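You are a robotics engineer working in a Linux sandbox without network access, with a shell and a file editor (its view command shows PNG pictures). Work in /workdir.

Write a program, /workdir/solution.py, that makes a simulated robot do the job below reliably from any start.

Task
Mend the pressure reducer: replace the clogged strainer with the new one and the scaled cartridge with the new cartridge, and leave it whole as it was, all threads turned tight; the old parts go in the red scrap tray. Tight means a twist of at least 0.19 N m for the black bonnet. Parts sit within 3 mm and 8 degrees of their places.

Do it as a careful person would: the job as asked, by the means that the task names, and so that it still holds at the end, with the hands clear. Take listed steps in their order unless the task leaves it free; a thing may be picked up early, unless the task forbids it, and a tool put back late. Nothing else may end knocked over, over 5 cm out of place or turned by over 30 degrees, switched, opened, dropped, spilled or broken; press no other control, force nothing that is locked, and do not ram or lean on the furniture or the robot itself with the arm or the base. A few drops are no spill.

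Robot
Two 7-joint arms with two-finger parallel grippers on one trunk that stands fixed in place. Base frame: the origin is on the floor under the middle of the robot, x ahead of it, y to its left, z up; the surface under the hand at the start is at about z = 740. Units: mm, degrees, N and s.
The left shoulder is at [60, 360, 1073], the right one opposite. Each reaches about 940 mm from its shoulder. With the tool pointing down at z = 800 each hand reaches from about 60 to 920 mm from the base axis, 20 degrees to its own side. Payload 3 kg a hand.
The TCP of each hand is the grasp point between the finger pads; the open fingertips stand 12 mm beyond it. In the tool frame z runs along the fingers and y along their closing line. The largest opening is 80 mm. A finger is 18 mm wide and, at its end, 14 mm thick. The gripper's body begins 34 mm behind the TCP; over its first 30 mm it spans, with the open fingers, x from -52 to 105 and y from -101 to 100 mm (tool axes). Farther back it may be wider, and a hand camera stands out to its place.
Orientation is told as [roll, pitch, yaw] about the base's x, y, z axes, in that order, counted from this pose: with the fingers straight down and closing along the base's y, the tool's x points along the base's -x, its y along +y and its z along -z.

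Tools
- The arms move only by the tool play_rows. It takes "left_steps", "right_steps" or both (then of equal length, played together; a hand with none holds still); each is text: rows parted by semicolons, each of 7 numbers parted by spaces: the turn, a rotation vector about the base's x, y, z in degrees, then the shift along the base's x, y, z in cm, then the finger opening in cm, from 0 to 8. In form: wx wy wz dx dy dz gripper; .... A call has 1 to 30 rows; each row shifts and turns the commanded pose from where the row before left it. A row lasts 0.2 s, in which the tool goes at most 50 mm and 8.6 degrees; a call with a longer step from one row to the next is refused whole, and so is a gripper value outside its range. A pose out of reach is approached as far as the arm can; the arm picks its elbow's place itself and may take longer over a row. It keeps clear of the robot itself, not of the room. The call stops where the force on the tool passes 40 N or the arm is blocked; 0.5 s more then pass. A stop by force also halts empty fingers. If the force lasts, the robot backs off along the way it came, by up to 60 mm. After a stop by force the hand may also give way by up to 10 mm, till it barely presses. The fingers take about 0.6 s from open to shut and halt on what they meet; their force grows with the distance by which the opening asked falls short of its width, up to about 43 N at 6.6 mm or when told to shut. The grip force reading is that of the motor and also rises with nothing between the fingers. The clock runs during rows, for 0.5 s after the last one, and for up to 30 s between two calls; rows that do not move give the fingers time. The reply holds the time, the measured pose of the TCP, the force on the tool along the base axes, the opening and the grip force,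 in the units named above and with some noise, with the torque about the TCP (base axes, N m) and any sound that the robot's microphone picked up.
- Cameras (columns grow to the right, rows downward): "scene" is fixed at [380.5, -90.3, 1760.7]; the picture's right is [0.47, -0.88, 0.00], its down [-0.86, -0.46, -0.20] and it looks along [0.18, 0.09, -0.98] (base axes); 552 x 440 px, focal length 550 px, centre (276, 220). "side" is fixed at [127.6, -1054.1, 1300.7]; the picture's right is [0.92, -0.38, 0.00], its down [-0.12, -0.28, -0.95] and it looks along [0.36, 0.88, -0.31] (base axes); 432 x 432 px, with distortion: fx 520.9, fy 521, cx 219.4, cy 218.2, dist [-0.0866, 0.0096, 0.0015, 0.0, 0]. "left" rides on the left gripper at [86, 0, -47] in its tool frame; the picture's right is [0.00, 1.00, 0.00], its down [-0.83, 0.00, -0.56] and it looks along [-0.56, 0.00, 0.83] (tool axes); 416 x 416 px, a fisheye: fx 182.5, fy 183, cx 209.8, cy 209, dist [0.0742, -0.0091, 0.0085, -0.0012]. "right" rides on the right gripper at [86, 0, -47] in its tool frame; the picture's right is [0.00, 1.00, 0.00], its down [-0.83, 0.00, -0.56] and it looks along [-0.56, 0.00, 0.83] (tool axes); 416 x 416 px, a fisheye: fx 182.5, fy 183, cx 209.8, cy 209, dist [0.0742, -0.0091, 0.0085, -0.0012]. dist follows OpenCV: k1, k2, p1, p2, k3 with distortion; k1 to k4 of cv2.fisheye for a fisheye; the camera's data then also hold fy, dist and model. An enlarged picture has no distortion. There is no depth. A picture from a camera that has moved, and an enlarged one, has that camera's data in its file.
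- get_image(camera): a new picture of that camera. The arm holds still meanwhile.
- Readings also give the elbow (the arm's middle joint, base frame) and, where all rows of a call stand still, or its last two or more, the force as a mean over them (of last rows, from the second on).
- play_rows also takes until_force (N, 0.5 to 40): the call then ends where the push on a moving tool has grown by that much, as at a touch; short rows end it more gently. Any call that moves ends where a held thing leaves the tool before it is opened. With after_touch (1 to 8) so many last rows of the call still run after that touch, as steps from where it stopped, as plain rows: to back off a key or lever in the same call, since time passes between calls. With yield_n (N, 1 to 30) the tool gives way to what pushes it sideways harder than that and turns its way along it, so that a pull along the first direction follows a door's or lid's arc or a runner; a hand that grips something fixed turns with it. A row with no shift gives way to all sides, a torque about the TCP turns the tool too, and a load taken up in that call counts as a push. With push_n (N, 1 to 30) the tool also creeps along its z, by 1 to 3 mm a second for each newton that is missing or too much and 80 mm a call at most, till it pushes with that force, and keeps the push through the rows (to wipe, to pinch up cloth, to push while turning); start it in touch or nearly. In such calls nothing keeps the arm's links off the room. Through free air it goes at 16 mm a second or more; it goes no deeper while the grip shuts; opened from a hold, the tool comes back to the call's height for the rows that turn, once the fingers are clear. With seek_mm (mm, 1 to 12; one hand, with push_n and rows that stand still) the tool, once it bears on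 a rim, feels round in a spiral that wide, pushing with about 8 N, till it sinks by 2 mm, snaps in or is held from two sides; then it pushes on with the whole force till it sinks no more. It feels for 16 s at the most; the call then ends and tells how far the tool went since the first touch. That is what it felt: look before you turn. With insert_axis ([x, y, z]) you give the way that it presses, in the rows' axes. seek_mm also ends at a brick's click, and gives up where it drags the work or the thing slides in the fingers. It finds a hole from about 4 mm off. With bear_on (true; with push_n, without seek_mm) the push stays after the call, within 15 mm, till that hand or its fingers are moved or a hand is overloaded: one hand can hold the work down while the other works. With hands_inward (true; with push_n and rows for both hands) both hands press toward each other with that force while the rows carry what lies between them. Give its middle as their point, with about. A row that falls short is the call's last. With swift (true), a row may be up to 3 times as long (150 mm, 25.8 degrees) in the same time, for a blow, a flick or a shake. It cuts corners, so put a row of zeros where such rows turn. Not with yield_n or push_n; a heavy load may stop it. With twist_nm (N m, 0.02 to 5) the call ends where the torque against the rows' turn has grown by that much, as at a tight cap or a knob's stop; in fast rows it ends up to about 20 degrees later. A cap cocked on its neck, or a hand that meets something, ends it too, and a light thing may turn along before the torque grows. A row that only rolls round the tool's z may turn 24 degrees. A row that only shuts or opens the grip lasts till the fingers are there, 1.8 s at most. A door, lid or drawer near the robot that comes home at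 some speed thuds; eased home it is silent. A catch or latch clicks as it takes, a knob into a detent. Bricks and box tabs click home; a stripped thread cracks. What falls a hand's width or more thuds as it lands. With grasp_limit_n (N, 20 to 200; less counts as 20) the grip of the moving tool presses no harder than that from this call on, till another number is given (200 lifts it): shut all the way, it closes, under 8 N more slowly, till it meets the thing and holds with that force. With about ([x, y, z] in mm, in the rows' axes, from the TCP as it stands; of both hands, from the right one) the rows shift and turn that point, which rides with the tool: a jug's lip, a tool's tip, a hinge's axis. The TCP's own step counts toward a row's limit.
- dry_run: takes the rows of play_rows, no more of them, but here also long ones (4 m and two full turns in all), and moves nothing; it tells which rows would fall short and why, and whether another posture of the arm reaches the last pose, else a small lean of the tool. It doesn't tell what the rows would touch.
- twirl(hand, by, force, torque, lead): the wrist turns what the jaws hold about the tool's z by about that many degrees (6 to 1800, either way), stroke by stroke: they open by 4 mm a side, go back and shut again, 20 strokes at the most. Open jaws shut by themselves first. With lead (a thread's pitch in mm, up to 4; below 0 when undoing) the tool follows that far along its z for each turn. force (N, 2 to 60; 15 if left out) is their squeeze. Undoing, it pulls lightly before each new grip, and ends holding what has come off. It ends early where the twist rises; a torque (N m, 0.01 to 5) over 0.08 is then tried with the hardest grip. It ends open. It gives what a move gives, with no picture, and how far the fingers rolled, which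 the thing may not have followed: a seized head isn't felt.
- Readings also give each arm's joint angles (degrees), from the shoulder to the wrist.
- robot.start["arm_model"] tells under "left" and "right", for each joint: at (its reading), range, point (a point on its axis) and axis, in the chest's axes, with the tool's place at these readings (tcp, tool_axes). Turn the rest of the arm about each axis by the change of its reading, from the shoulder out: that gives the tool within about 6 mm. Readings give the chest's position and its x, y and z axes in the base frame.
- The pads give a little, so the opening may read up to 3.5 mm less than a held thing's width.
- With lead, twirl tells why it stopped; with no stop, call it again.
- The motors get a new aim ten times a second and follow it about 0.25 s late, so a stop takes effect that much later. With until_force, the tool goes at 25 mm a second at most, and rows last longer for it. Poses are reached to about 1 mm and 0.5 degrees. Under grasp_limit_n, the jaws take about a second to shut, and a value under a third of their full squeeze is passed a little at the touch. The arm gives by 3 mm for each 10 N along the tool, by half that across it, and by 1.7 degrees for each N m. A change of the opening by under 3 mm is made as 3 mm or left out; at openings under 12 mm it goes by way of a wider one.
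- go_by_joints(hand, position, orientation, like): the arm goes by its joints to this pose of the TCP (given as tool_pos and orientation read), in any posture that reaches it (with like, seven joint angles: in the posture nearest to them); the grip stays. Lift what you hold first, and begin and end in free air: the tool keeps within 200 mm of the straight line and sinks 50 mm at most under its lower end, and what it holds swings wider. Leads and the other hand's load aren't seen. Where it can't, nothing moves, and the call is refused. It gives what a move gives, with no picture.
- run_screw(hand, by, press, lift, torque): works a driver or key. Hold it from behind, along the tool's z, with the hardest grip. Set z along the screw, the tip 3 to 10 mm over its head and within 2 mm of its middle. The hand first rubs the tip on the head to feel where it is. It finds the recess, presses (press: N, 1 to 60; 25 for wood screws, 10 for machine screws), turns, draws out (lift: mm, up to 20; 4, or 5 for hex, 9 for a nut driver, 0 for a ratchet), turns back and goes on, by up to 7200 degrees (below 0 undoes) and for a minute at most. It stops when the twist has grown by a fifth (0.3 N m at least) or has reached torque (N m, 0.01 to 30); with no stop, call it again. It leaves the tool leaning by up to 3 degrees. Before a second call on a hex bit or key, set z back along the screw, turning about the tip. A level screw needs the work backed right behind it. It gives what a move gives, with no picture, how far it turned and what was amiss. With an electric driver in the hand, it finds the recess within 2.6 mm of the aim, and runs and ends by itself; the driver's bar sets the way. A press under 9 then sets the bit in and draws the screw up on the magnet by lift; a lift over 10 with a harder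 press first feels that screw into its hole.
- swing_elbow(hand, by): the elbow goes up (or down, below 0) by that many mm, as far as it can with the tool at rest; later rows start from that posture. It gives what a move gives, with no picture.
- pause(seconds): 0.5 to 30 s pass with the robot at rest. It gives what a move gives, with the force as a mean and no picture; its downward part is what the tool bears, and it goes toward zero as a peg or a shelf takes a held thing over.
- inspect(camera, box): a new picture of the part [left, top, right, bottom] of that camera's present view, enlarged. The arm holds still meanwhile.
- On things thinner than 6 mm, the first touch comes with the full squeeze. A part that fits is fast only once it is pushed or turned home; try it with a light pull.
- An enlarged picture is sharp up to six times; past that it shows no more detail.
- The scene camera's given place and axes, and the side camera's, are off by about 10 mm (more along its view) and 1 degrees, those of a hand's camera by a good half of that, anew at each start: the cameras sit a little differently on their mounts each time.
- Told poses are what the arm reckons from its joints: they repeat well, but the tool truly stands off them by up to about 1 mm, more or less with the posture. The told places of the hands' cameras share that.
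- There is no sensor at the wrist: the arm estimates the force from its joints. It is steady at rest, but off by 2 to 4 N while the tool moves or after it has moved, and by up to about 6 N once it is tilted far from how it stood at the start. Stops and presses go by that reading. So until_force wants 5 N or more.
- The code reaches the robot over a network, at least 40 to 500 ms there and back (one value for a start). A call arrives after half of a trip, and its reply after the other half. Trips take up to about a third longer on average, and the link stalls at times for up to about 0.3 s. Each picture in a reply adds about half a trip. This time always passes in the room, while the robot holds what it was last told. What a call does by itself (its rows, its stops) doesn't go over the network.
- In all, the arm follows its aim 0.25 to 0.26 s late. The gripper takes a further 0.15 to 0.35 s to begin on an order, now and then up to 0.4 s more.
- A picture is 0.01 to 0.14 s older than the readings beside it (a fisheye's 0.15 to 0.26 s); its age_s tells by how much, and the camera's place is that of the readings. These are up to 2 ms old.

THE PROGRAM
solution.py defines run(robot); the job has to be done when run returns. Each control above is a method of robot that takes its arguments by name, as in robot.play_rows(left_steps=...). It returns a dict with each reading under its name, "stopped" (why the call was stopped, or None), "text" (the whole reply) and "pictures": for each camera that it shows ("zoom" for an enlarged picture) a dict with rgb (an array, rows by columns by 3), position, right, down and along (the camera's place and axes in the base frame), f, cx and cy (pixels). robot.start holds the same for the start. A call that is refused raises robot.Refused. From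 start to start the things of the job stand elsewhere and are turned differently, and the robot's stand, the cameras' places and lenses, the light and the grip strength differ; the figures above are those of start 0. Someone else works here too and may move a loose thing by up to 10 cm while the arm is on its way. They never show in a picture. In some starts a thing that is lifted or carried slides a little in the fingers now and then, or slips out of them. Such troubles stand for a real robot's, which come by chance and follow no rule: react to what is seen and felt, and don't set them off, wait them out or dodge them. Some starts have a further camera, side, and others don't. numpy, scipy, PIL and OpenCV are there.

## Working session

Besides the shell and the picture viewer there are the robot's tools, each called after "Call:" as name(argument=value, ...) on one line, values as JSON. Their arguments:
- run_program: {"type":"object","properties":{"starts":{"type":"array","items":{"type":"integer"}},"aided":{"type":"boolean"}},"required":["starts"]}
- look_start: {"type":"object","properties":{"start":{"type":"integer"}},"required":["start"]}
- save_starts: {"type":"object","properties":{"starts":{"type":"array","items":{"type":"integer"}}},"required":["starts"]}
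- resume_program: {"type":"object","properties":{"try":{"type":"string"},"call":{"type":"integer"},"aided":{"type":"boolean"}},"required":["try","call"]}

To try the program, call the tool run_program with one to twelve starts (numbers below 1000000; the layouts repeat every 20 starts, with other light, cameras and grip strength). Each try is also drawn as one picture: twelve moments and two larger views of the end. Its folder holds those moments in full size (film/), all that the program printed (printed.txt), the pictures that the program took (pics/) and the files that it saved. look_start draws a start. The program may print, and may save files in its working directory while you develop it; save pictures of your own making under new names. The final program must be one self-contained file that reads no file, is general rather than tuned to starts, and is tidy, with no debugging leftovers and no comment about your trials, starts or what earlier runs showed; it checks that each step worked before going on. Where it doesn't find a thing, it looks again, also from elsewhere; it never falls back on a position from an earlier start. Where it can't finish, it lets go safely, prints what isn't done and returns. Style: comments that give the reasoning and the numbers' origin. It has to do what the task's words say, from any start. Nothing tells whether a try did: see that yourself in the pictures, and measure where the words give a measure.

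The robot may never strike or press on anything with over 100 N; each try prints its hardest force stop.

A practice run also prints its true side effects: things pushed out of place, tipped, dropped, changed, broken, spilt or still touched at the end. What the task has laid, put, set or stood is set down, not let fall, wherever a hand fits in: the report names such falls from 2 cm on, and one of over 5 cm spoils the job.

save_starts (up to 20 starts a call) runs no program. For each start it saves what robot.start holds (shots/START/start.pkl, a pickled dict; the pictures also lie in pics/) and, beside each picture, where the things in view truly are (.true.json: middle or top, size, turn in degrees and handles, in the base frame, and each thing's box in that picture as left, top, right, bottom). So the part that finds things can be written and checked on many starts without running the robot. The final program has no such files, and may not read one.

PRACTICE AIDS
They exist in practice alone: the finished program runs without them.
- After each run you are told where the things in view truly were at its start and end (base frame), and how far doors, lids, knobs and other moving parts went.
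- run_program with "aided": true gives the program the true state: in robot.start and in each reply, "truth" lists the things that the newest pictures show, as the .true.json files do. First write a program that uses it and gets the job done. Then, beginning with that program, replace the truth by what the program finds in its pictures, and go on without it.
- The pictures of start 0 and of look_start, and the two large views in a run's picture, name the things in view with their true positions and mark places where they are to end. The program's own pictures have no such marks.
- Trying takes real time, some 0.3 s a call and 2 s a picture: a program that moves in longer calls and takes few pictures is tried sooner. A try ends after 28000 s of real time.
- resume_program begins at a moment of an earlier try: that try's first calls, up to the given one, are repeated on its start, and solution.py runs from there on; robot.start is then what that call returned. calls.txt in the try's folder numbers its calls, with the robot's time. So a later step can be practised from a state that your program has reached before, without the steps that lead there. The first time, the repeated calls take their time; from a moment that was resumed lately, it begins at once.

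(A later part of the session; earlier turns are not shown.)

```bash
cd /workdir && cat dev/src/p1.py
```

```text
"""Mends the pressure reducer with the right arm and its hand camera.

The leaflet gives the order: bonnet, spring with its plate and slip ring come off and are stood on
the mat, the old cartridge and strainer go in the scrap tray, and the valve is built up again with
the new ones. Every part is a turned shape, so one routine finds them all: colour gives a rough
place and the edges of the known outline give the exact one, on the bench and in the fingers.

Units are mm, degrees and N. Places are in the base frame; a "height" counts from the bench top.
"""
import contextlib
import functools
import heapq
import itertools
import math
from collections import namedtuple

import cv2
import numpy as np
from scipy import ndimage, optimize
from scipy.spatial.transform import Rotation

UP = np.array([0.0, 0.0, 1.0])
DOWN = np.diag([-1.0, 1.0, -1.0])   # the tool's axes at orientation [0, 0, 0]
NOMINAL_BENCH = 740.0               # from the task; it only starts the search and is then measured


class Trouble(Exception):
    """A step went wrong in a way that a new look and another go can mend."""


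class OutOfReach(Trouble):
    """The arm fell short of where it was sent."""


class GiveUp(Exception):
    """The job can't be finished."""


def unit(v):
    return v / np.maximum(np.linalg.norm(v, axis=-1, keepdims=True), 1e-9)


def turn(degrees):
    return Rotation.from_rotvec(degrees, degrees=True).as_matrix()


def attitude(angles):
    """The tool's axes for [roll, pitch, yaw]."""
    return Rotation.from_euler('xyz', angles, degrees=True).as_matrix() @ DOWN


def frame(axis):
    """Some right-handed axes whose third is the given one."""
    x = unit(np.cross([0, 1, 0] if abs(axis[1]) < 0.9 else [1, 0, 0], axis))
    return np.column_stack([x, np.cross(axis, x), axis])


def direction(tilt, heading):
    tilt, heading = math.radians(tilt), math.radians(heading)
    return np.array([math.sin(tilt) * math.cos(heading), math.sin(tilt) * math.sin(heading), math.cos(tilt)])


def angle(a, b):
    return math.degrees(math.acos(np.clip(a @ b, -1, 1)))


def lattice(*axes):
    return np.stack(np.meshgrid(*axes, indexing='ij'), -1).reshape(-1, len(axes))


def within(points, centre, heading, half):
    """How far inside a level rectangle the points lie; below zero outside it."""
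    ways = np.column_stack([direction(90, heading), direction(90, heading + 90)])
    return (half - abs((points - centre) @ ways)).min(-1)


def disc(radius):
    return cv2.getStructuringElement(cv2.MORPH_ELLIPSE, (2 * int(radius) + 1,) * 2)


def sample(image, uv):
    """The image between its pixels, zero outside. remap limits a map's sides, hence the folding."""
    flat = uv.reshape(-1, 2).astype(np.float32)
    folded = np.pad(flat, ((0, 1024 - len(flat) % 1024), (0, 0))).reshape(-1, 1024, 2)
    values = cv2.remap(image, folded, None, cv2.INTER_LINEAR)
    return values.reshape(-1, *image.shape[2:])[:len(flat)].reshape(*uv.shape[:-1], *image.shape[2:])


# ------------------------------------------------------------------------------------------ parts

# Ranges of log(red / green), log(blue / green) and log(brightest), each counted from the mat's own
# colour, which takes out the lamp and the camera's cast. They span each paint from light to shade.
COLOURS = {
    'green': [((-0.5, 0.13), (-0.8, 0.16), (-1.1, 0.6))],
    'black': [((-9, 9), (-9, 9), (-9, -0.55)), ((0.14, 0.5), (-0.35, 0.5), (-9, 0.1))],   # and its grey sheen
    'brass': [((0.27, 0.66), (-9, -0.25), (-1.2, 9))],
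    'yellow': [((0.3, 0.6), (-9, -0.4), (-0.8, 9))],
    'red': [((0.8, 9), (-1.1, 0.4), (-1.2, 9))],
    'brown': [((0.52, 0.95), (-1.3, -0.05), (-1.3, 0.65))],
    'white': [((0.13, 0.42), (-0.1, 0.32), (0.05, 9))],
    'blue': [((-9, 0.2), (0.38, 9), (-1.4, 9))],
    'dull': [((-0.3, 0.5), (-0.9, 0.3), (-1.0, 9))],   # mesh and scale, which look much like the mat
}


class Solid:
    """A turned shape. The outline runs from the foot up the outside as (radius, z, colour to the next).
    whole is the share of it that is truly there."""

    CELL = 0.2

    def __init__(self, outline, whole=1.0):
        self.rz, self.whole = np.array([corner[:2] for corner in outline], float), whole
        self.radius, self.height = self.rz.max(0)
        section = np.zeros((int(self.height / self.CELL) + 5, int(self.radius / self.CELL) + 4), np.uint8)
        cv2.fillPoly(section, [np.round(self.rz / self.CELL + [0, 1]).astype(np.int32)], 1)
        # Shrunk by a cell, so that a point on the skin does not hide itself.
        self.section = cv2.erode(section, np.ones((3, 3), np.uint8), borderType=cv2.BORDER_REFLECT) > 0
        skin, paint = [], []
        for (*start, colour), (*end, _) in zip(outline, outline[1:]):
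            for r, z in np.linspace(start, end, int(math.dist(start, end) / 0.6) + 2):
                skin.append(self.circle(r, z, 0.6))
                paint += [colour] * len(skin[-1])
        self.skin, self.paint = np.vstack(skin), np.array(paint)
        self.colours = sorted(set(paint) - {''})

    @staticmethod
    def circle(r, z, step):
        around = np.linspace(0, 2 * math.pi, int(2 * math.pi * r / step), endpoint=False)
        return np.column_stack([r * np.cos(around), r * np.sin(around), np.full(len(around), z)])

    def inside(self, points):
        rows, columns = self.section.shape
        r = np.minimum(np.hypot(points[..., 0], points[..., 1]) / self.CELL + 0.5, columns - 1)
        z = np.clip(points[..., 2] / self.CELL + 1.5, 0, rows - 1)
        return self.section[z.astype(int), r.astype(int)]

    def rest(self, axis):
        """How high its middle lies when it touches a level top with its axis so."""
        r, z = self.rz.T
        return np.max(r * math.hypot(*axis[:2]) - (z - self.height / 2) * axis[2])

    def edges(self, eye, step):
        """Points and tangents of its rims, and of its flanks as seen from the eye (own axes)."""
        points = [self.circle(r, z, step) for r, z in self.rz]
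        tangents = [unit(np.cross(UP, rim)) for rim in points]
        bearing, away = math.atan2(eye[1], eye[0]), math.hypot(eye[0], eye[1])
        for (r0, z0), (r1, z1) in zip(self.rz, self.rz[1:]):
            if z1 - z0 < 2:
                continue
            reach = r0 + (r1 - r0) / (z1 - z0) * (eye[2] - z0)
            if abs(reach) < away:
                for side in (bearing + math.acos(reach / away), bearing - math.acos(reach / away)):
                    ends = np.array([[r * math.cos(side), r * math.sin(side), z] for r, z in ((r0, z0), (r1, z1))])
                    points.append(np.linspace(*ends, int((z1 - z0) / step) + 2)[1:-1])
                    tangents.append(np.tile(unit(ends[1] - ends[0]), (len(points[-1]), 1)))
        return np.vstack(points), np.vstack(tangents)

    @functools.cache
    def template(self, polar):
        """Its look from far off at this angle to its axis, as (colour, places, weight of each).

        Places lie along and across the axis from its middle. Each colour counts for the part where
        it belongs and against it just outside, so that a big patch of that colour scores little.
        """
        points = self.skin - [0, 0, self.height / 2]
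        order = np.argsort(points @ direction(polar, 0))
        half = int(math.hypot(self.radius, self.height / 2)) + 8
        cells = np.round(np.column_stack([points @ direction(polar - 90, 0), points[:, 1]])).astype(int) + half
        picture = np.full((2 * half + 1,) * 2, '-', self.paint.dtype)
        picture[tuple(cells[order].T)] = self.paint[order]
        gap, nearest = ndimage.distance_transform_edt(picture == '-', return_indices=True)
        inner = {c: np.argwhere(picture == c) for c in self.colours if np.sum(picture == c) > 25}
        total = sum(math.sqrt(len(cells)) for cells in inner.values())
        marks = []
        for colour, cells in inner.items():
            outer = np.argwhere((gap > 1.5) & (gap < 5) & (picture[tuple(nearest)] == colour))
            share = math.sqrt(len(cells)) / total
            for places, weight in ((cells, share), (outer, -0.7 * share)):
                if len(places) > 10 and (weight > 0 or colour != 'dull'):
                    places = np.random.default_rng(0).permutation(places)[:40] - half
                    marks.append((colour, places.astype(np.float32), weight / len(places)))
        return marks


class Body:
    """A solid at a place: the middle of its foot and the way from there to its top."""

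    def __init__(self, solid, foot, axis=UP):
        self.solid, self.foot, self.axis = solid, np.array(foot, float), np.array(axis, float)
        self.rot = frame(self.axis)
        self.centre = self.foot + self.axis * solid.height / 2
        self.tilt = angle(self.axis, UP)
        self.upright = self.tilt < 12

    @classmethod
    def about(cls, solid, centre, axis):
        return cls(solid, centre - axis * solid.height / 2, axis)

    def inside(self, points):
        return self.solid.inside((points - self.foot) @ self.rot)

    def skin(self, every):
        return self.foot + self.solid.skin[::every] @ self.rot.T

    def nudged(self, change):
        """Shifted by the first three numbers and tipped about its middle by the last two."""
        return Body.about(self.solid, self.centre + change[:3], turn(self.rot[:, :2] @ change[3:]) @ self.axis)

    def carried(self, rot, shift):
        return Body(self.solid, rot @ self.foot + shift, rot @ self.axis)


# The outlines were measured in enlarged pictures from the hand camera, to about 0.2 mm.
def strainer(mesh, flange):
    return Solid([(0, 0, mesh), (14.2, 1.1, mesh), (14.2, 30, flange), (19, 30.3, flange), (19, 38.6, flange),
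                  (13.3, 39, flange), (12.1, 37.8, ''), (12.1, 30, ''), (0, 30, '')])


def cartridge(barrel, metal):
    return Solid([(0, 0, barrel), (11.6, 1.5, barrel), (11.6, 34, 'black'), (19, 34.5, 'black'), (19, 39.5, 'black'),
                  (13.9, 40, metal), (14, 42, metal), (13, 43, metal), (7.6, 43, metal), (7.6, 57.5, metal),
                  (6.1, 59, metal), (0, 59, '')])


BONNET = Solid([(0, 0, 'black'), (24.4, 0.2, 'black'), (24.7, 32.8, 'black'), (21.8, 36, 'black'), (18.1, 36, 'black'),
                (18.1, 85, 'black'), (16.1, 87, 'black'), (6.8, 87, 'brass'), (6.7, 92, 'brass'), (4, 92.4, 'brass'),
                (3.9, 101.6, 'brass'), (0, 102, '')])
RING = Solid([(14.5, 0.7, 'yellow'), (19, 0.4, 'yellow'), (19, 7.6, 'yellow'), (15.3, 8, 'yellow'),
              (14.5, 7.2, 'yellow'), (14.5, 0.7, '')])
SPRING = Solid([(0, 0, 'red'), (12, 2.5, 'red'), (12, 38, 'red'), (8.6, 38.2, ''), (8.6, 3, ''), (0, 3, '')], 0.75)
PLATE = Solid([(0, 0, 'brass'), (6, 0, 'brass'), (7.4, 1.4, 'brass'), (7.4, 7, 'brass'), (12.4, 7.3, 'brass'),
               (12.5, 10, 'brass'), (11.5, 11, 'brass'), (7, 11, 'brass'), (7, 21, 'brass'), (6, 22, 'brass'), (0, 22, '')])
VALVE = Solid([(0, 0, 'brass'), (22.8, 0, 'brass'), (23, 38, 'brass'), (21, 40, 'brass'), (19.5, 40, 'brass'),
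               (19.5, 51, 'brass'), (18.5, 52, 'brass'), (16.2, 52, 'brass'), (15, 50.7, ''), (15, 36, ''), (0, 36, '')])
PIPES = Solid([(0, 0, ''), (11, 0, ''), (11, 39, ''), (18, 39, ''), (18, 55, ''), (14.5, 55, ''), (14.5, 139, ''),
               (18, 139, ''), (18, 155, ''), (11, 155, ''), (11, 194, ''), (0, 194, '')])
VALVE_FOOT, PIPES_HEIGHT = 22, 42
BASE_HALF, BASE_HEIGHT = np.array([92, 37]), 6            # the blue plate under the valve
TRAY_HALF, TRAY_HEIGHT, TRAY_FLOOR = np.array([57.5, 45]), 28, 4
THREAD_PITCH, THREAD_LENGTH = 2, 7

# key: the colour that it is sought by. seat: the height of its foot in the whole valve, and onto: what
# guides it there. hold: how far up from its foot the fingers end, 2 mm over what is wider or under it.
# waist: where it is taken when it has fallen over. doubt: how far off a measured height may be; the
# spring's open coils fit a turned outline only loosely.
Part = namedtuple('Part', 'solid key seat onto hold waist doubt')
PARTS = {
    'bonnet': Part(BONNET, 'black', 66, 'valve', 61, 72, 2.5),
    'spring plate': Part(PLATE, 'brass', 125, 'spring', 12.8, 9, 2.5),
    'spring': Part(SPRING, 'red', 92, 'new cartridge', 27, 20, 5),
    'slip ring': Part(RING, 'yellow', 89, 'new cartridge', 1.8, 4, 2),
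    'old cartridge': Part(cartridge('dull', 'dull'), 'black', 49, 'old strainer', 45, 37, 2.5),
    'old strainer': Part(strainer('brown', 'brown'), 'brown', 44, 'valve', 32, 34, 2.5),
    'new strainer': Part(strainer('dull', 'white'), 'white', 44, 'valve', 32, 34, 2.5),
    'new cartridge': Part(cartridge('blue', 'brass'), 'black', 49, 'new strainer', 45, 37, 2.5),
}
OLD, NEW = ('old cartridge', 'old strainer'), ('new strainer', 'new cartridge')
REVERSIBLE = ('spring', 'slip ring')


def attitudes(tilts, step):
    """Axes that stand upright, on their heads, and at these tilts all round, that many degrees apart."""
    return [UP, -UP, *(direction(tilt, heading) for tilt in tilts
                       for heading in np.arange(0, 360, step / math.sin(math.radians(tilt))))]


# By their outlines the parts come to rest at tilts of 50 to 120 degrees; less, if they lean on something.
FEW_AXES, MANY_AXES = attitudes((50, 80, 100, 120), 30), attitudes((10, 21, 35, 50, 65, 79, 93, 107, 120), 6)


# ----------------------------------------------------------------------------------------- vision

class Hand:
    """Where the fingers and the gripper's body hide things from the camera."""

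    def __init__(self, pos, rot, gap):
        self.pos, self.rot, self.gap = pos, rot, gap

    def inside(self, points):
        x, y, z = np.moveaxis((points - self.pos) @ self.rot, -1, 0)
        out = abs(y) - self.gap / 2
        finger = (abs(x) < 10) & (z < 13) & (out > 0.3 * np.maximum(-z - 14, 0) - 0.5)
        return finger & (out < 15 + np.clip(-z - 3, 0, 14)) | (abs(x) < 24) & (z < -32)


class View:
    """A picture with its camera, corrected by the mount's shift and turn (camera axes)."""

    def __init__(self, picture, mount, hand, mat):
        self.picture, self.hand, self.mat = picture, hand, mat
        self.told = np.column_stack([picture['right'], picture['down'], picture['along']])
        self.eye = picture['position'] + self.told @ mount[:3]
        self.rot = self.told @ turn(mount[3:])
        self.rgb = picture['rgb'].astype(np.float32)
        self.maps = {}

    def project(self, points):
        lens = self.picture
        x, y, z = np.moveaxis((points - self.eye) @ self.rot, -1, 0)
        if lens.get('model') == 'fisheye':
            r = np.maximum(np.hypot(x, y), 1e-9)
            off_axis = np.minimum(np.arctan2(r, z), math.pi / 2)
            scale = off_axis * np.polyval([*lens['dist'][::-1], 1], off_axis ** 2) / r
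        else:
            scale = 1 / np.maximum(z, 1)
        return np.stack([lens['f'] * x * scale + lens['cx'] - 0.5,
                         lens.get('fy', lens['f']) * y * scale + lens['cy'] - 0.5], -1)

    def sees(self, points, others):
        """Which points are in the picture, with neither the hand nor one of the others in front."""
        uv = self.project(points)
        size = np.array(self.rgb.shape[1::-1])
        seen = np.all((uv > 3) & (uv < size - 4), axis=-1)
        if self.picture.get('model') == 'fisheye':
            seen &= np.linalg.norm(uv - size / 2, axis=-1) < size[0] / 2 - 4
        steps = np.concatenate([np.arange(0.5, 8, 0.5), np.arange(8, 90, 2), np.arange(90, 330, 6)])
        toward = self.eye - points
        reach = np.minimum(steps, np.linalg.norm(toward, axis=1, keepdims=True))
        rays = points[:, None] + unit(toward)[:, None] * reach[..., None]
        for other in [*others, self.hand]:
            seen[seen] = ~other.inside(rays[seen]).any(1)
        return seen

    def colour(self, name):
        """How well each pixel fits this colour, from 0 to 1. The 6 keeps dark grain from counting."""
        if 'tones' not in self.maps:
            tone = np.log((cv2.GaussianBlur(self.rgb, (0, 0), 0.6) + 6) / (self.mat + 6)).astype(np.float32)
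            self.maps['tones'] = tone[..., 0] - tone[..., 1], tone[..., 2] - tone[..., 1], tone.max(2)
        if name not in self.maps:
            fits = [[np.clip(0.5 + np.minimum(tone - low, high - tone) / ramp, 0, 1)
                     for tone, (low, high), ramp in zip(self.maps['tones'], ranges, (0.1, 0.15, 0.5))]
                    for ranges in COLOURS[name]]
            self.maps[name] = np.min(fits, 1).max(0)
        return self.maps[name]

    def edge_map(self, blur):
        """Each pixel's edge as a vector at twice its angle. Its length levels off at 1, and the
        slopes are those of log colour, so that a faint rim in the shade counts like a bright one."""
        if blur not in self.maps:
            tone = cv2.GaussianBlur(np.log(self.rgb + 25), (0, 0), blur)
            dx, dy = (cv2.Sobel(tone, cv2.CV_32F, *way, scale=blur / 8) for way in ((1, 0), (0, 1)))
            size = np.sqrt((dx * dx + dy * dy).sum(2))
            doubled = np.dstack([(dx * dx - dy * dy).sum(2), (2 * dx * dy).sum(2)])
            self.maps[blur] = doubled / (size * (size + 0.04) + 1e-9)[..., None]
        return self.maps[blur]

    def outline(self, body, others, step):
        """The body's visible edge points, as pixels, normals, and the pixels' answer to a nudge."""
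        points, tangents = body.solid.edges((self.eye - body.foot) @ body.rot, step)
        points = body.foot + points @ body.rot.T
        seen = self.sees(points, [body, *others])
        points, uv = points[seen], self.project(points[seen])
        along = unit(self.project(points + 0.1 * tangents[seen] @ body.rot.T) - uv)
        moves = [*np.eye(3), *(np.radians(np.cross(way, points - body.centre)) for way in body.rot.T[:2])]
        answer = np.stack([(self.project(points + 0.1 * move) - uv) / 0.1 for move in moves], -1)
        return uv, np.column_stack([along[:, 1], -along[:, 0]]), answer

    def nearest_edges(self, uv, normals, reach):
        """How far along its normal each pixel is from a like edge, and how clear that edge is."""
        if 'soft' not in self.maps:
            self.maps['soft'] = cv2.GaussianBlur(np.sqrt(self.rgb), (0, 0), 0.8)
        steps = np.arange(-reach - 1, reach + 1.01, 0.5)
        line = uv[:, None] + steps[:, None] * normals[:, None]
        tones = sample(self.maps['soft'], line)
        slope = np.linalg.norm(tones[:, 2:] - tones[:, :-2], axis=2)
        before, here, after = slope[:, :-2], slope[:, 1:-1], slope[:, 2:]
        likeness = (sample(self.edge_map(1), line[:, 2:-2]) * doubled(normals)[:, None]).sum(2)
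        merit = np.maximum(likeness, 0) * ((here >= before) & (here > after))
        best = np.arange(len(uv)), np.argmax(merit * np.exp(-(steps[2:-2] / reach) ** 2), 1)
        vertex = 0.25 * (before - after)[best] / np.minimum((before - 2 * here + after)[best], -1e-6)
        return steps[2:-2][best[1]] + np.clip(vertex, -0.25, 0.25), merit[best]

    def likeness(self, body, others):
        """The share of the body's visible skin that has its colour, in the worst of its colours.
        None if too little of it shows to tell."""
        every = len(body.solid.skin) // 700 + 1
        points, paint = body.skin(every), body.solid.paint[::every]
        seen = self.sees(points, [body, *others])
        shares = [sample(self.colour(c), self.project(points[seen & (paint == c)])).mean()
                  for c in body.solid.colours if np.sum(seen & (paint == c)) >= 12]
        return min(shares) if shares else None


def doubled(normals):
    x, y = normals.T
    return np.column_stack([x * x - y * y, 2 * x * y]).astype(np.float32)


def edge_scores(edge_map, uv, normals, answer, shifts):
    """How well an outline lies on like edges after each of the shifts."""
    places = uv + (shifts @ answer.reshape(-1, 3).T).reshape(len(shifts), -1, 2)
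    return (sample(edge_map, places) * doubled(normals)).sum(2).mean(1)


def best_of(fits):
    return max(fits, key=lambda result: result[1])


def refine(view, body, others, guess, span, tilt, reaches):
    """Draws the outline onto the nearest edges (Gauss-Newton), with a weak pull towards the guess.
    Gives the body and the share of its outline that then lies on an edge."""
    stiffness = np.diag([0, 0, 0, tilt ** -2, tilt ** -2])
    stiffness[:3, :3] = np.linalg.inv(span @ span.T)
    for reach in reaches:
        uv, normals, answer = view.outline(body, others, 1.5)
        if len(uv) < 30:
            return body, 0
        off, merit = view.nearest_edges(uv, normals, reach)
        slopes = (normals[:, :, None] * answer).sum(1)
        pull = np.concatenate([guess.centre - body.centre, np.degrees(np.cross(body.axis, guess.axis) @ body.rot[:, :2])])
        change = np.zeros(5)
        for _ in range(5):
            # Neighbouring points err alike, so each counts for a third; far ones hardly count.
            weight = merit / 3 / (1 + (3 * (off - slopes @ change) / reach) ** 2) ** 2
            change = np.linalg.solve(slopes.T @ (slopes * weight[:, None]) + stiffness,
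                                     slopes.T @ (weight * off) + stiffness @ pull)
        body = body.nudged(change)
    return body, np.mean(merit * np.exp(-0.5 * (off - slopes @ change) ** 2))


def fit(view, guess, others, span, tilt=0.01):
    """The body near the guess that suits the picture best, and how well (0 to 1).

    span holds the half axes of the room to search, tilt is how far it may lean from the guess.
    """
    uv, normals, answer = view.outline(guess, others, 2.5)
    if len(uv) < 20:
        return guess, 0
    answer = answer[:, :, :3] @ span
    slopes = (normals[:, :, None] * answer).sum(1)
    # The search is spaced by what shows: finely across the view, coarsely along it.
    power, ways = np.linalg.eigh(slopes.T @ slopes / len(uv))
    pixels = np.sqrt(np.maximum(power, 1e-9))
    spacing = 1.3
    while np.prod(2 * (pixels // spacing) + 1) > 9000:
        spacing *= 1.15
    offsets = lattice(*(np.arange(-n, n + 1) * spacing for n in pixels // spacing))
    offsets = offsets[np.linalg.norm(offsets / pixels, axis=1) <= 1]
    shifts = offsets / pixels @ ways.T
    scores = edge_scores(view.edge_map(1 if spacing < 2 else 2), uv, normals, answer, shifts)
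    reaches = (3, 2, 1.5, 1.5) if tilt < 1 else (5, 4, 3, 2, 1.5, 1.5)
    found = []
    for _ in range(3):
        best = np.argmax(scores)
        start = guess.nudged(np.concatenate([span @ shifts[best], [0, 0]]))
        found.append(refine(view, start, others, guess, span, tilt, reaches))
        scores[np.linalg.norm(offsets - offsets[best], axis=1) < 1.9 * spacing] = -1
    body, score = best_of(found)
    # Edges alone can be had from clutter; the colours must be right too, in half of it at least.
    return body, score / body.solid.whole * min(1, 2 * (view.likeness(body, others) or 0))


def colour_scores(view, solid, centres, axis):
    """How much the picture looks like the solid with this axis, at each of the centres."""
    toward = unit(view.eye - centres)
    cosine = np.clip(toward @ axis, -1, 1)
    along = unit(axis - cosine[:, None] * toward + [1e-6, 0, 0])
    uv = view.project(centres)
    ways = np.stack([view.project(centres + way) - uv for way in (along, np.cross(toward, along))], 1)
    polars = 10 * np.round(np.degrees(np.arccos(cosine)) / 10).astype(int)
    scores = np.zeros(len(centres))
    for polar in np.unique(polars):
        these = polars == polar
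        for colour, places, weight in solid.template(polar):
            scores[these] += weight * sample(view.colour(colour), uv[these, None] + places @ ways[these]).sum(1)
    return scores


def suggestions(view, part, ground, axes, count):
    """The likeliest places by colour alone, a radius apart, of the part resting on the points of ground."""
    solid = part.solid
    size = view.picture['f'] * solid.radius / np.linalg.norm(view.eye - ground, axis=1).min()
    nearby = cv2.blur(view.colour(part.key), (int(2 * size) + 1,) * 2)
    rows = []
    for axis in axes:
        centres = ground + UP * solid.rest(axis)
        centres = centres[sample(nearby, view.project(centres)) > 0.04]
        rows.append(np.column_stack([colour_scores(view, solid, centres, axis), centres, np.tile(axis, (len(centres), 1))]))
    rows = np.vstack(rows)
    bodies = []
    while len(bodies) < count and np.any(rows[:, 0] > 0.25):
        best = rows[np.argmax(rows[:, 0])]
        bodies.append(Body.about(solid, best[1:4], best[4:]))
        rows = rows[np.linalg.norm((rows - best)[:, 1:3], axis=1) > solid.radius]
    return bodies


def identify(view, guess, others):
    """Like fit, for a part that may lie any way round near the guess.

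    Colour tells the place for each axis, but hardly the axis. So all that it doesn't rule out are
    tried against blurred edges, and the best four, with the upright one, are fitted.
    """
    solid = guess.solid
    wide, near = np.linspace(-1, 1, 9) * max(12, solid.height / 4), np.linspace(-6, 6, 9)
    ground, shifts = guess.centre - UP * solid.rest(guess.axis) + lattice(wide, wide, [0]), lattice(near, near, [0])

    def exposure(points):
        # In plain view over a third of the rims shows. A sliver of them would suit anything.
        return min(1, 4 * len(points) * 3 / (2 * math.pi * solid.rz[:, 0].sum()))

    colours = np.array([colour_scores(view, solid, ground + UP * solid.rest(axis), axis) for axis in MANY_AXES])
    rated = []
    for axis, scores in zip(MANY_AXES, colours):
        if scores.max() > colours.max() - 0.2 or axis is UP:
            body = Body.about(solid, ground[np.argmax(scores)] + UP * solid.rest(axis), axis)
            uv, normals, answer = view.outline(body, others, 3)
            if len(uv) > 12:
                edges = edge_scores(view.edge_map(3), uv, normals, answer[:, :, :3], shifts) * exposure(uv)
                rated.append((edges.max() + 0.3 * scores.max(), body.carried(np.eye(3), shifts[np.argmax(edges)])))
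    starts = []
    for _, body in sorted(rated, key=lambda entry: -entry[0]):
        if body.tilt == 0 or len(starts) < 4 and all(angle(body.axis, other.axis) > 9 for other in starts):
            starts.append(body)

    def fitted(start, span):
        body, score = fit(view, start, others, np.diag(span), 6)
        return body, score * exposure(view.outline(body, others, 3)[0])

    found = [fitted(start, (4, 4, 6)) for start in (guess, *starts)]
    return best_of([*found, fitted(best_of(found)[0], (2, 2, 2))])


def mat_colour(picture):
    """The middle colour of all that is plainly green (hue 80 to 170 degrees), or None if that is little."""
    green = cv2.inRange(cv2.cvtColor(picture['rgb'], cv2.COLOR_RGB2HSV), (40, 40, 30), (85, 255, 255)) > 0
    return np.median(picture['rgb'][green], 0) if green.mean() > 0.03 else None


def calibrate(sightings):
    """The camera's mount and a point's place, from sightings of that point in many postures."""
    def misfit(unknowns):
        mount, place = unknowns[:6], unknowns[6:]
        # The task puts the mount some 6 mm and 0.6 degrees off, and more along the view.
        errors = [mount / [3, 3, 10, 0.5, 0.5, 0.5]]
        for view, seen in sightings:
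            eye = view.picture['position'] + view.told @ mount[:3]
            error = (place - eye) @ view.told @ turn(mount[3:]) - (seen - view.eye) @ view.rot
            errors.append(error / (0.4 + (np.linalg.norm(seen - eye) / 300) ** 2 * np.array([0.3, 0.3, 1.5])))
        return np.concatenate(errors)

    unknowns = optimize.least_squares(misfit, [0] * 6 + list(sightings[-1][1]), loss='soft_l1', f_scale=2).x
    return unknowns[:6], unknowns[6:]


class Tray(namedtuple('Tray', 'centre heading')):
    def inside(self, points):
        """Whether the points lie in its walls."""
        return (abs(within(points, *self, TRAY_HALF) - 3) < 3) & (points[..., 2] < self.centre[2] + TRAY_HEIGHT)


def fit_tray(view, ground, others):
    """The tray over the reddest part of the ground, or None if that isn't shaped like it."""
    rim = ground + UP * TRAY_HEIGHT
    red = sample(view.colour('red'), view.project(rim))
    middle = rim.reshape(-1, 3)[np.argmax(cv2.blur(red, (21, 21)))]
    near = np.linalg.norm(rim - middle, axis=-1) < 100
    near[near] = view.sees(rim[near], others)
    rim, red = rim[near], red[near]
    below = (rim - view.eye) / (view.eye[2] - middle[2])

    def covered(place):
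        # Sight lines are followed from the rim down to the foot, which is 5 mm smaller all round.
        depth = [within(rim + below * TRAY_HEIGHT * share, [*place[:2], 0], place[2], TRAY_HALF - 5 * share)
                 for share in (0, 0.5, 1)]
        return np.clip(0.5 + np.max(depth, 0) / 6, 0, 1)

    if len(red) < 800:
        return None
    place = min((optimize.least_squares(lambda place: covered(place) - red, [*middle[:2], heading])
                 for heading in (10, 55, 100, 145)), key=lambda result: result.cost).x
    if abs(covered(place) - red).sum() < 0.35 * covered(place).sum():
        return Tray(np.array([*place[:2], middle[2] - TRAY_HEIGHT]), place[2])
    return None
```

```bash
cd /workdir && sed -n 1,470p dev/src/p2.py
```

```text
# ------------------------------------------------------------------------------------------- room

def block(low, high, step):
    """Points on the faces of a box."""
    points = lattice(*(np.linspace(a, b, math.ceil((b - a) / step) + 1) for a, b in zip(low, high)))
    return points[np.any((points == low) | (points == high), axis=1)]


# The gripper's body, its plug, the camera's stalk, the wrist and the last links, in tool axes. The
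# task gives the first 30 mm; the rest was measured in the side camera. All reach 4 mm too far forward.
GRIPPER = np.vstack([block((-22, -101, -110), (22, 101, -30), 12), block((-52, -18, -85), (-22, 18, -36), 12),
                     block((22, -18, -100), (115, 18, -36), 12), block((-50, -85, -170), (50, 85, -101), 20),
                     *(Solid.circle(r, z, 20) for r, z in ((75, -166), (95, -166), (115, -166), (115, -200),
                                                           (115, -245), (115, -290)))])


def hand_shape(opening):
    """Points of the hand, with fingertips 1 mm longer than they are."""
    finger = np.vstack([block((-9, 0, -2), (9, 14, 13), 7), block((-9, 6, -30), (9, 26, -12), 9)]) + [0, opening / 2, 0]
    return np.vstack([GRIPPER, finger, finger * [1, -1, 1]])


class Room:
    """A map of how high things stand, as it is and with everything grown sideways by 1 to 5 cells."""

    CELL = 4

    def __init__(self, corner, heights):
        self.corner = corner
        self.grown = np.dstack([cv2.dilate(heights, disc(cells)) for cells in range(6)]) + corner[2]

    @classmethod
    def cells(cls, points, corner, shape):
        return tuple(np.clip((points[..., k] - corner[k]) / cls.CELL + 0.5, 0, shape[k] - 1).astype(int) for k in (0, 1))

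    def rise(self, points):
        """How far the points have to rise to clear each of the maps."""
        return (self.grown[self.cells(points, self.corner, self.grown.shape)] - points[:, 2:]).max(0)

    def clearance(self, points):
        """How far they could stray sideways, up to 20 mm. Below zero they touch something."""
        return self.CELL * (np.sum(self.rise(points) <= 0) - 1)


class Bench:
    """The bench round the valve. Whatever hides the green mat in all the views counts as in the way."""

    def __init__(self, centre, views):
        self.centre, self.tray = centre, None
        reach = np.arange(-400, 401, Room.CELL)
        self.ground = (centre + lattice(reach, reach, [0])).reshape(len(reach), len(reach), 3)
        green = np.zeros(self.ground.shape[:2], bool)
        for view in views:
            # Within 50 degrees of straight down the camera has none of the hand in view.
            steep = np.linalg.norm((self.ground - view.eye)[..., :2], axis=-1) < 1.2 * (view.eye - centre)[2]
            green |= steep & (sample(view.colour('green'), view.project(self.ground)) > 0.5)
        labels, _ = ndimage.label(ndimage.binary_opening(ndimage.binary_closing(green), disc(2)))
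        bare = labels == np.argmax(np.bincount(labels[labels > 0], minlength=2))
        # A strip of mat is over 120 mm deep, and only the leaflet hides its far side over more than 140 mm.
        columns = np.flatnonzero(bare.sum(0) * Room.CELL > 120)
        if len(columns) < 50:
            raise GiveUp('the mat is nowhere to be seen')
        x = self.ground[..., 0]
        far = ndimage.grey_closing(ndimage.grey_opening(np.where(bare, x, -np.inf).max(0)[columns], 15), 35)
        self.behind = x - np.interp(np.arange(len(reach)), columns, far)   # behind the leaflet's foot
        near = np.median(np.where(bare, x, np.inf).min(0)[columns])
        self.top = (x >= near) & (self.behind < 0)
        self.mat = self.top & (np.arange(len(reach)) >= columns[0]) & (np.arange(len(reach)) <= columns[-1])
        self.clutter = self.mat & ~bare
        blue = self.ground[sample(views[-1].colour('blue'), views[-1].project(self.ground + UP * BASE_HEIGHT)) > 0.5]
        self.pipe_heading = max(range(180), key=lambda way: np.clip(within(blue, centre, way, BASE_HALF + 3), 0, 6).sum())
        self.clutter &= within(self.ground, centre, self.pipe_heading, BASE_HALF) < -10

    @property
    def level(self):
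        return self.centre[2]

    def explain(self, body):
        """A part that has been found explains the patch where it and its shadow hide the mat."""
        self.clutter &= np.linalg.norm((self.ground - body.centre)[..., :2], axis=-1) > body.solid.radius + 12

    def room(self, bodies, clutter=40.0):
        """The other job's fittings are up to 40 mm high. The leaflet is 265, and leans back by 0.45 mm a mm."""
        heights = np.maximum(clutter * self.clutter, np.clip(self.behind / 0.45, 0, 280))
        heights[within(self.ground, self.centre, self.pipe_heading, BASE_HALF) > -2] = BASE_HEIGHT
        if self.tray:
            inside = within(self.ground, *self.tray, TRAY_HALF)
            heights[inside > -1] = TRAY_HEIGHT
            heights[inside > 8] = TRAY_FLOOR
        corner = self.ground[0, 0]
        for body in bodies:
            skin = body.skin(5)
            np.maximum.at(heights, Room.cells(skin, corner, heights.shape), skin[:, 2] - self.level)
        return Room(corner, heights.astype(np.float32))

    def spots(self, arms):
        """Places on the mat, 16 mm apart and handy for those arms, each with a cost. Ahead and to the
        right of the valve, what slips is least likely to roll off the bench or out of reach."""
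        inland = ndimage.distance_transform_edt(self.mat)[::4, ::4] * Room.CELL
        return [(spot, 0.04 * math.dist(spot, self.centre + [100, -70, 0])) for spot in self.ground[::4, ::4][inland > 45]
                if 60 < math.dist(spot, self.centre) < 260 and all(arm.handy(spot) for arm in arms)]

    def tray_ends(self):
        """Two places 48 mm apart: the 38 mm parts then clear each other and the walls by 8 mm or more."""
        centre, heading = self.tray
        ends = [centre + UP * TRAY_FLOOR + way * direction(90, heading) for way in (24, -24)]
        return sorted(ends, key=lambda end: -math.dist(end, self.centre))


# A pose of the hand. Its cost is weighed against the worth of its clearance, which is 7 for the
# first 4 mm, 12 for 12 mm and 15 at the most.
Pose = namedtuple('Pose', 'pos angles cost')


def ranked(poses, room, shape):
    """Yields (merit, pose) for the poses in which the shape touches nothing, the best first.
    A pose is only tried against the map once it could be the best."""
    queue = sorted((pose.cost - 15, index, False, pose) for index, pose in enumerate(poses))
    while queue:
        rank, index, tried, pose = heapq.heappop(queue)
        if tried:
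            yield -rank, pose
        elif (clearance := room.clearance(pose.pos + shape @ attitude(pose.angles).T)) >= 0:
            heapq.heappush(queue, (pose.cost - 15 * math.sqrt(clearance / 20), index, True, pose))


YAWS = np.arange(-55, 186, 15)    # the right wrist turns that far at any place on the mat; the left mirrors it
PAD = 3                           # the middle of the 18 mm square pads, along the tool's z
SPARE = 6                         # the open fingers pass a part by this much on each side


def opening_for(name):
    return 2 * (PARTS[name].solid.radius + SPARE)


def lean_of(axis):
    """The pitch of the hand at which an axis, given in tool axes, points straight up."""
    return math.degrees(math.atan2(axis[0], -axis[2]))


def grasps(name, body, mirror=1):
    """Poses in which the fingers straddle the part.

    An upright part is held above its hold, so that it can be fitted; the hand leans only for room.
    One that lies is taken by its waist, with the hand leaning as far towards its top as it can: the
    bench leaves the gripper's body about 50 degrees on the plug's side and 30 on the camera's.
    """
    part, yaws = PARTS[name], mirror * YAWS
    if 12 <= body.tilt < 168:
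        heading = math.degrees(math.atan2(body.axis[1], body.axis[0]))
        yaws = [yaw for yaw in heading + np.arange(-360, 361, 180) if -105 < mirror * yaw < 235]
    poses = []
    for pitch, yaw in itertools.product((0, -15, 15, 30, 40, 45, 50), yaws):
        rot = attitude([0, pitch, yaw])
        lean = abs(lean_of(body.axis @ rot))
        if name in REVERSIBLE:
            lean = min(lean, 180 - lean)
        if body.upright:
            along = part.hold + 9 * (abs(body.axis @ rot[:, 0]) + abs(body.axis @ rot[:, 2]))
        else:
            along = part.waist if body.tilt < 150 else part.solid.height - part.waist
        # Drawn back a little, the fingertips may clear what they would otherwise touch.
        for back in (0, 1.5) if body.upright else (0, 1.5, 3, 4.5, 6):
            pos = body.foot + body.axis * along - rot[:, 2] * (PAD + back)
            poses.append(Pose(pos, np.array([0, pitch, yaw]), 0.1 * abs(pitch) + 0.3 * lean + back))
    return poses


# -------------------------------------------------------------------------------------------- arm

class Arm:
    """Moves one hand in straight lines to a place and a [roll, pitch, yaw]."""

    def __init__(self, robot, side):
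        self.robot, self.side, self.opening = robot, side, 80
        self.mirror = 1 if side == 'right' else -1
        self.rest = np.array([400, -480 * self.mirror, NOMINAL_BENCH + 410])   # out of the other's way
        self.mount, self.mat, self.last_wide = np.zeros(6), None, None         # of its camera
        self.read(robot.start)
        self.aim, self.aim_angles = self.pos, self.angles

    def read(self, reply):
        self.pos, self.angles, self.gap, self.torque = (
            np.array(reply[f'{self.side}_{name}'], float) for name in ('tool_pos', 'orientation', 'finger_gap', 'torque'))
        lowest = self.mirror * YAWS.mean() - 180
        self.angles[2] = (self.angles[2] - lowest) % 360 + lowest
        self.rot = attitude(self.angles)

    def offset(self, point):
        """The level way from the shoulder to the point."""
        return point[:2] - [60, -360 * self.mirror]

    def handy(self, point):
        """Pointing down, the hand gets 805 mm from the shoulder at the bench, and less higher up."""
        return np.linalg.norm(self.offset(point)) < 765

    def reckon(self, share):
        """The commanded pose is never told. After a stop it is taken from the measured one, and in
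        free air it is drawn halfway there, so that no error stays."""
        self.aim = self.aim + share * (self.pos - self.aim)
        self.aim_angles = self.aim_angles + share * (self.angles - self.aim_angles)

    def rows(self, pos, angles, step, swing):
        """Rows from the commanded pose on. The robot reads two decimals, so each row makes up for
        the rounding before it. A still row at the end lets the arm settle."""
        count = math.ceil(max(np.linalg.norm(pos - self.aim) / step, np.linalg.norm(angles - self.aim_angles) / swing, 1))
        rows, at, rot = [], self.aim, attitude(self.aim_angles)
        for pose in np.linspace([*self.aim, *self.aim_angles], [*pos, *angles], count + 1)[1:]:
            spin = Rotation.from_matrix(attitude(pose[3:]) @ rot.T).as_rotvec(degrees=True).round(2)
            shift = ((pose[:3] - at) / 10).round(2)
            at, rot = at + 10 * shift, turn(spin) @ rot
            rows.append([*spin, *shift])
        return rows + [[0] * 6]

    def steps(self, rows):
        text = '; '.join(' '.join(f'{value:.2f}' for value in (*row, self.opening / 10)) for row in rows)
        return {f'{self.side}_steps': text}

    def play(self, rows, **options):
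        """Gives whether the rows ended at a touch or twist that was asked for."""
        for first in range(0, len(rows), 30):
            reply = self.robot.play_rows(**self.steps(rows[first:first + 30]), **options)
            self.read(reply)
            if reply['stopped'] or 'push_n' in options:
                self.reckon(1)
                if 'push_n' in options or 'was asked' in reply['stopped'] or 'amount asked' in reply['stopped']:
                    return True
                raise Trouble(reply['stopped'].split(';')[0])
        return False

    def go(self, pos=None, angles=None, step=20, swing=8, **options):
        pos = self.aim if pos is None else np.array(pos, float)
        angles = self.aim_angles if angles is None else np.array(angles, float)
        if self.play(self.rows(pos, angles, step, swing), **options):
            return True
        self.aim, self.aim_angles = pos, angles
        if np.linalg.norm(self.pos - pos) > 8:
            self.reckon(1)
            raise OutOfReach('the arm fell short')
        return False

    def rise(self, height, step=20):
        """Straight up to that height, or as far as the arm gets."""
        if height > self.aim[2] + 1:
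            with contextlib.suppress(OutOfReach):
                self.go([*self.aim[:2], height], step=step)

    def reaches(self, pos, angles, height):
        """Whether the arm gets to that height over the pose, and down to it."""
        over = max(height - pos[2], 0)
        rows = self.rows(pos + over * UP, np.array(angles, float), 100, 30) + [[0, 0, 0, 0, 0, -over / 10]]
        return 'every row is in reach' in self.robot.dry_run(**self.steps(rows))['text']

    def grip(self, opening, **options):
        self.opening = opening
        self.play([[0] * 6], **options)


# ---------------------------------------------------------------------------------------- looking

SURE = 0.35   # a true fit scores over 0.45, and one that has missed its part under 0.25
# From the valve: over it, where the camera has the whole mat in view, and then round about.
VANTAGES = [(86, 0, 300), (0, 0, 300), (60, 150, 300), (60, -150, 300), (110, -260, 320), (-30, -130, 280)]


class Scene:
    """Knows where everything is, keeps that up to date by looking, and moves the hand through it."""

    def __init__(self, robot):
        self.robot, self.left, self.right = robot, Arm(robot, 'left'), Arm(robot, 'right')
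        self.arm, self.bench = self.right, None
        self.things = {}       # the bodies whose place is known, but for the held one
        self.lost = {}         # parts that have to be found, each as it was last seen
        self.fallen = None     # the one of them that slipped out of the fingers
        self.doubted = set()   # parts that have been looked for during the present step
        self.held, self.in_hand, self.width = None, None, 0   # its name, body in tool axes and width at the pads

    def carried(self):
        return self.in_hand.carried(self.arm.rot, self.arm.pos)

    def others(self, name):
        """All that may hide the named thing."""
        bodies = [body for other, body in self.things.items() if other != name]
        if self.held not in (None, name):
            bodies.append(self.carried())
        return bodies + [self.bench.tray] if self.bench.tray and name != 'tray' else bodies

    def seated(self, name, raised=0):
        return Body(PARTS[name].solid, self.bench.centre + UP * (PARTS[name].seat + raised))

    def in_valve(self, body):
        return np.linalg.norm((body.centre - self.bench.centre)[:2]) < 15 and body.centre[2] > self.bench.level + 45

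    def in_tray(self, body):
        return within(body.centre, *self.bench.tray, TRAY_HALF) > 8 and body.centre[2] < self.bench.level + 60

    def loose(self):
        return {name: body for name, body in self.things.items() if name in PARTS and not self.in_valve(body)}

    def gripping(self):
        """The fingers are told to go 8 mm past the part's width; the pads give by up to 3.5 mm."""
        return abs(self.arm.gap - self.width + 1.5) < 3.5

    def shape(self, opening):
        """The hand with what it holds, in tool axes."""
        hand = hand_shape(opening)
        return np.vstack([hand, self.in_hand.skin(61)]) if self.held else hand

    def room(self):
        return self.bench.room([*self.things.values(), *self.lost.values()])

    def free_height(self):
        """The empty hand passes over the tallest part, wherever on the mat someone may have put that."""
        return 0 if self.held else self.bench.level + BONNET.height + 25

    def travel(self, pos, angles):
        """Up, across and down, clearing all by 8 mm but no higher: what slips then falls the least."""
        arm, room, shape = self.arm, self.room(), self.shape(max(self.arm.opening, self.arm.gap))
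        start, end = np.array([*arm.aim[:2], 0, *arm.aim_angles]), np.array([*pos[:2], 0, *angles])
        path = np.linspace(start, end, int(np.linalg.norm(end - start) / 4) + 2)
        height = max(self.free_height(), *(room.rise(pose[:3] + shape @ attitude(pose[3:]).T)[3] + 8 for pose in path))
        step = 12 if self.held else 30
        arm.rise(height, step)
        arm.go([*pos[:2], max(height, pos[2])], angles, step)
        arm.reckon(0.5)
        if height > pos[2] and arm.go(pos, angles, step, until_force=12):
            raise Trouble('the hand met something on the way down')
        if self.held and not self.gripping():
            raise Trouble('it slipped out')

    def take_arm_for(self, point):
        """The right arm does the job. The left one only fetches what has got out of its reach."""
        arm = self.left if point[1] > 0 and not self.right.handy(point) else self.right
        if arm is not self.arm and not self.held:
            self.travel(self.arm.rest, [0, 0, 0])
            self.arm = arm

    def view(self, picture):
        arm = self.arm
        return View(picture, arm.mount, Hand(arm.pos, arm.rot, arm.gap), arm.mat)

    def wide(self):
        arm = self.arm
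        picture = self.robot.get_image(camera=arm.side)['pictures'][arm.side]
        if self.bench is None:
            arm.mat = mat_colour(picture)
        arm.last_wide = self.view(picture)
        return arm.last_wide

    def zoom(self, body):
        """An enlarged view, 110 mm wide or more: finer detail than that isn't in the outlines."""
        arm, old = self.arm, self.arm.last_wide   # the camera rides on the hand, so an older view can aim it
        centre = old.hand.pos + (body.centre - arm.pos) @ arm.rot @ old.hand.rot.T
        size, half = old.rgb.shape[0], max(55, body.solid.height / 2 + 20)
        side = int(np.clip(2 * old.picture['f'] * math.atan(half / math.dist(centre, old.eye)), size / 6, size * 0.6))
        left, top = (int(at) for at in np.clip(old.project(centre) - side / 2, 0, size - side))
        return self.view(self.robot.inspect(camera=arm.side, box=[left, top, left + side, top + side])['pictures']['zoom'])

    def look_from(self, pos, angles):
        """Takes the hand there, or higher if something is in the way. False if that is out of reach."""
        shape = self.shape(self.arm.opening) @ attitude(angles).T
        pos = pos + UP * max(0, self.room().rise(pos + shape)[-1] + 15, self.free_height() - pos[2])
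        if reached := self.arm.reaches(pos, angles, 0):
            self.travel(pos, angles)
        return reached

    def views(self, near):
        """Wide views: from where the hand is, from over that point, and from one vantage after another."""
        yield self.wide()
        for pos in (np.array([near[0] + 40, near[1], self.bench.level + 190]), *(self.bench.centre + VANTAGES)):
            self.take_arm_for(pos)
            if self.look_from(pos, [0, 0, 0]):
                yield self.wide()

    def measure(self, name, span=(8, 8, 4), tilt=3):
        """Corrects the place of a thing from a close look. False if it doesn't show there."""
        guess = self.things[name]
        if guess.upright:
            guess = Body.about(guess.solid, guess.centre, UP)
        body, score = fit(self.zoom(guess), guess, self.others(name), np.diag(span), tilt)
        if score > SURE:
            self.things[name] = body
        return score > SURE

    def measure_held(self):
        """Corrects how the part sits in the fingers. It can slide along the pads, but not across them."""
        guess, arm = self.carried(), self.arm
        view = self.zoom(guess)
        for span, tilt in (((7, 2, 8), 3), ((12, 2, 14), 10)):
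            body, score = fit(view, guess, self.others(self.held), arm.rot @ np.diag(span), tilt)
            if score > SURE:
                self.in_hand = body.carried(arm.rot.T, -arm.pos @ arm.rot)
                break
        return self.carried()

    def lose(self, name):
        self.lost[name] = self.things.pop(name)

    def glance(self):
        """Before the hand goes down: someone may have moved a loose part that stands near."""
        view = self.wide()
        for name, body in self.loose().items():
            if name in self.doubted or self.in_tray(body) or np.linalg.norm((body.centre - self.arm.pos)[:2]) > 160:
                continue
            likeness = view.likeness(body, self.others(name))
            if likeness is not None and likeness < 0.2 and not self.measure(name):
                self.doubted.add(name)
                self.lose(name)
                raise Trouble(f'the {name} may have been moved')

    def confirm(self, name, body):
        """From far off, a corner of the leaflet or a fitting can look like a part. So it is looked at
        from close by: from other sides if something is in front, and leaning back if it is far out."""
        self.lost[name] = body
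        self.take_arm_for(body.centre)
        arm = self.arm
        bearing = math.degrees(math.atan2(*arm.offset(body.centre)[::-1]))
        for angles in ([0, 0, 0], [0, -30, bearing], [0, 0, 90 * arm.mirror], [0, 0, 180 * arm.mirror]):
            if self.look_from(body.centre - 100 * attitude(angles)[:, 2], angles):
                seen, score = identify(self.zoom(body), body, self.others(name))
                if score > SURE + 0.1:
                    self.things[name] = seen
                    del self.lost[name]
                    return True
        return False

    def recheck(self, name):
        """Looks whether the part is still where it was left. If not, it counts as lost."""
        body = self.things.pop(name)
        self.confirm(name, body)

    def find(self, name, region):
        """Looks for a lost part where it was, back in its seat, and wherever it could rest in that region."""
        part, bench, last = PARTS[name], self.bench, self.lost[name]
        ground = bench.ground.copy()
        ground[..., 2] = bench.room([], clutter=0).grown[..., 0]
        ground = ground[region & (ground[..., 2] < bench.level + 10)]
        for body in self.loose().values():
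            ground = ground[np.linalg.norm((ground - body.centre)[:, :2], axis=1) > body.solid.radius]
        if part.key == 'red':   # a corner of the tray would pass for it
            ground = ground[within(ground, *bench.tray, TRAY_HALF) < -8]
        refuted = []
        for view in self.views(last.centre):
            others, found = self.others(name), []
            for guess in (last, self.seated(name, 4), *suggestions(view, part, ground, [UP], 1),
                          *suggestions(view, part, ground, FEW_AXES, 4)):
                fresh = all(math.dist(guess.centre, body.centre) > 8 for body, _ in found + refuted)
                if fresh and (view.likeness(guess, others) or 0) > 0.1:
                    found.append(identify(self.zoom(guess), guess, others))
                    if found[-1][1] > SURE + 0.2:
                        break
            # A doubtful one is only followed up if it is the best in this view.
            for rank, (body, score) in enumerate(sorted(found, key=lambda result: -result[1])):
                if score > SURE - 0.1 * (rank == 0) and all(math.dist(body.centre, other.centre) > 8 for other, _ in refuted):
                    if self.confirm(name, body):
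                        return True
                    self.lost[name] = last
                    refuted.append((body, score))
        return False

    def find_lost(self):
        while self.lost:
            name, last = next(iter(self.lost.items()))
            if not self.find(name, self.bench.top & ~self.bench.clutter):
                if name == self.fallen or not (self.in_valve(last) or self.in_tray(last)):
                    raise GiveUp(f'the {name} is nowhere to be seen')
                self.things[name] = self.lost.pop(name)   # it has gone nowhere else, so it is hidden there
            if name == self.fallen:
```

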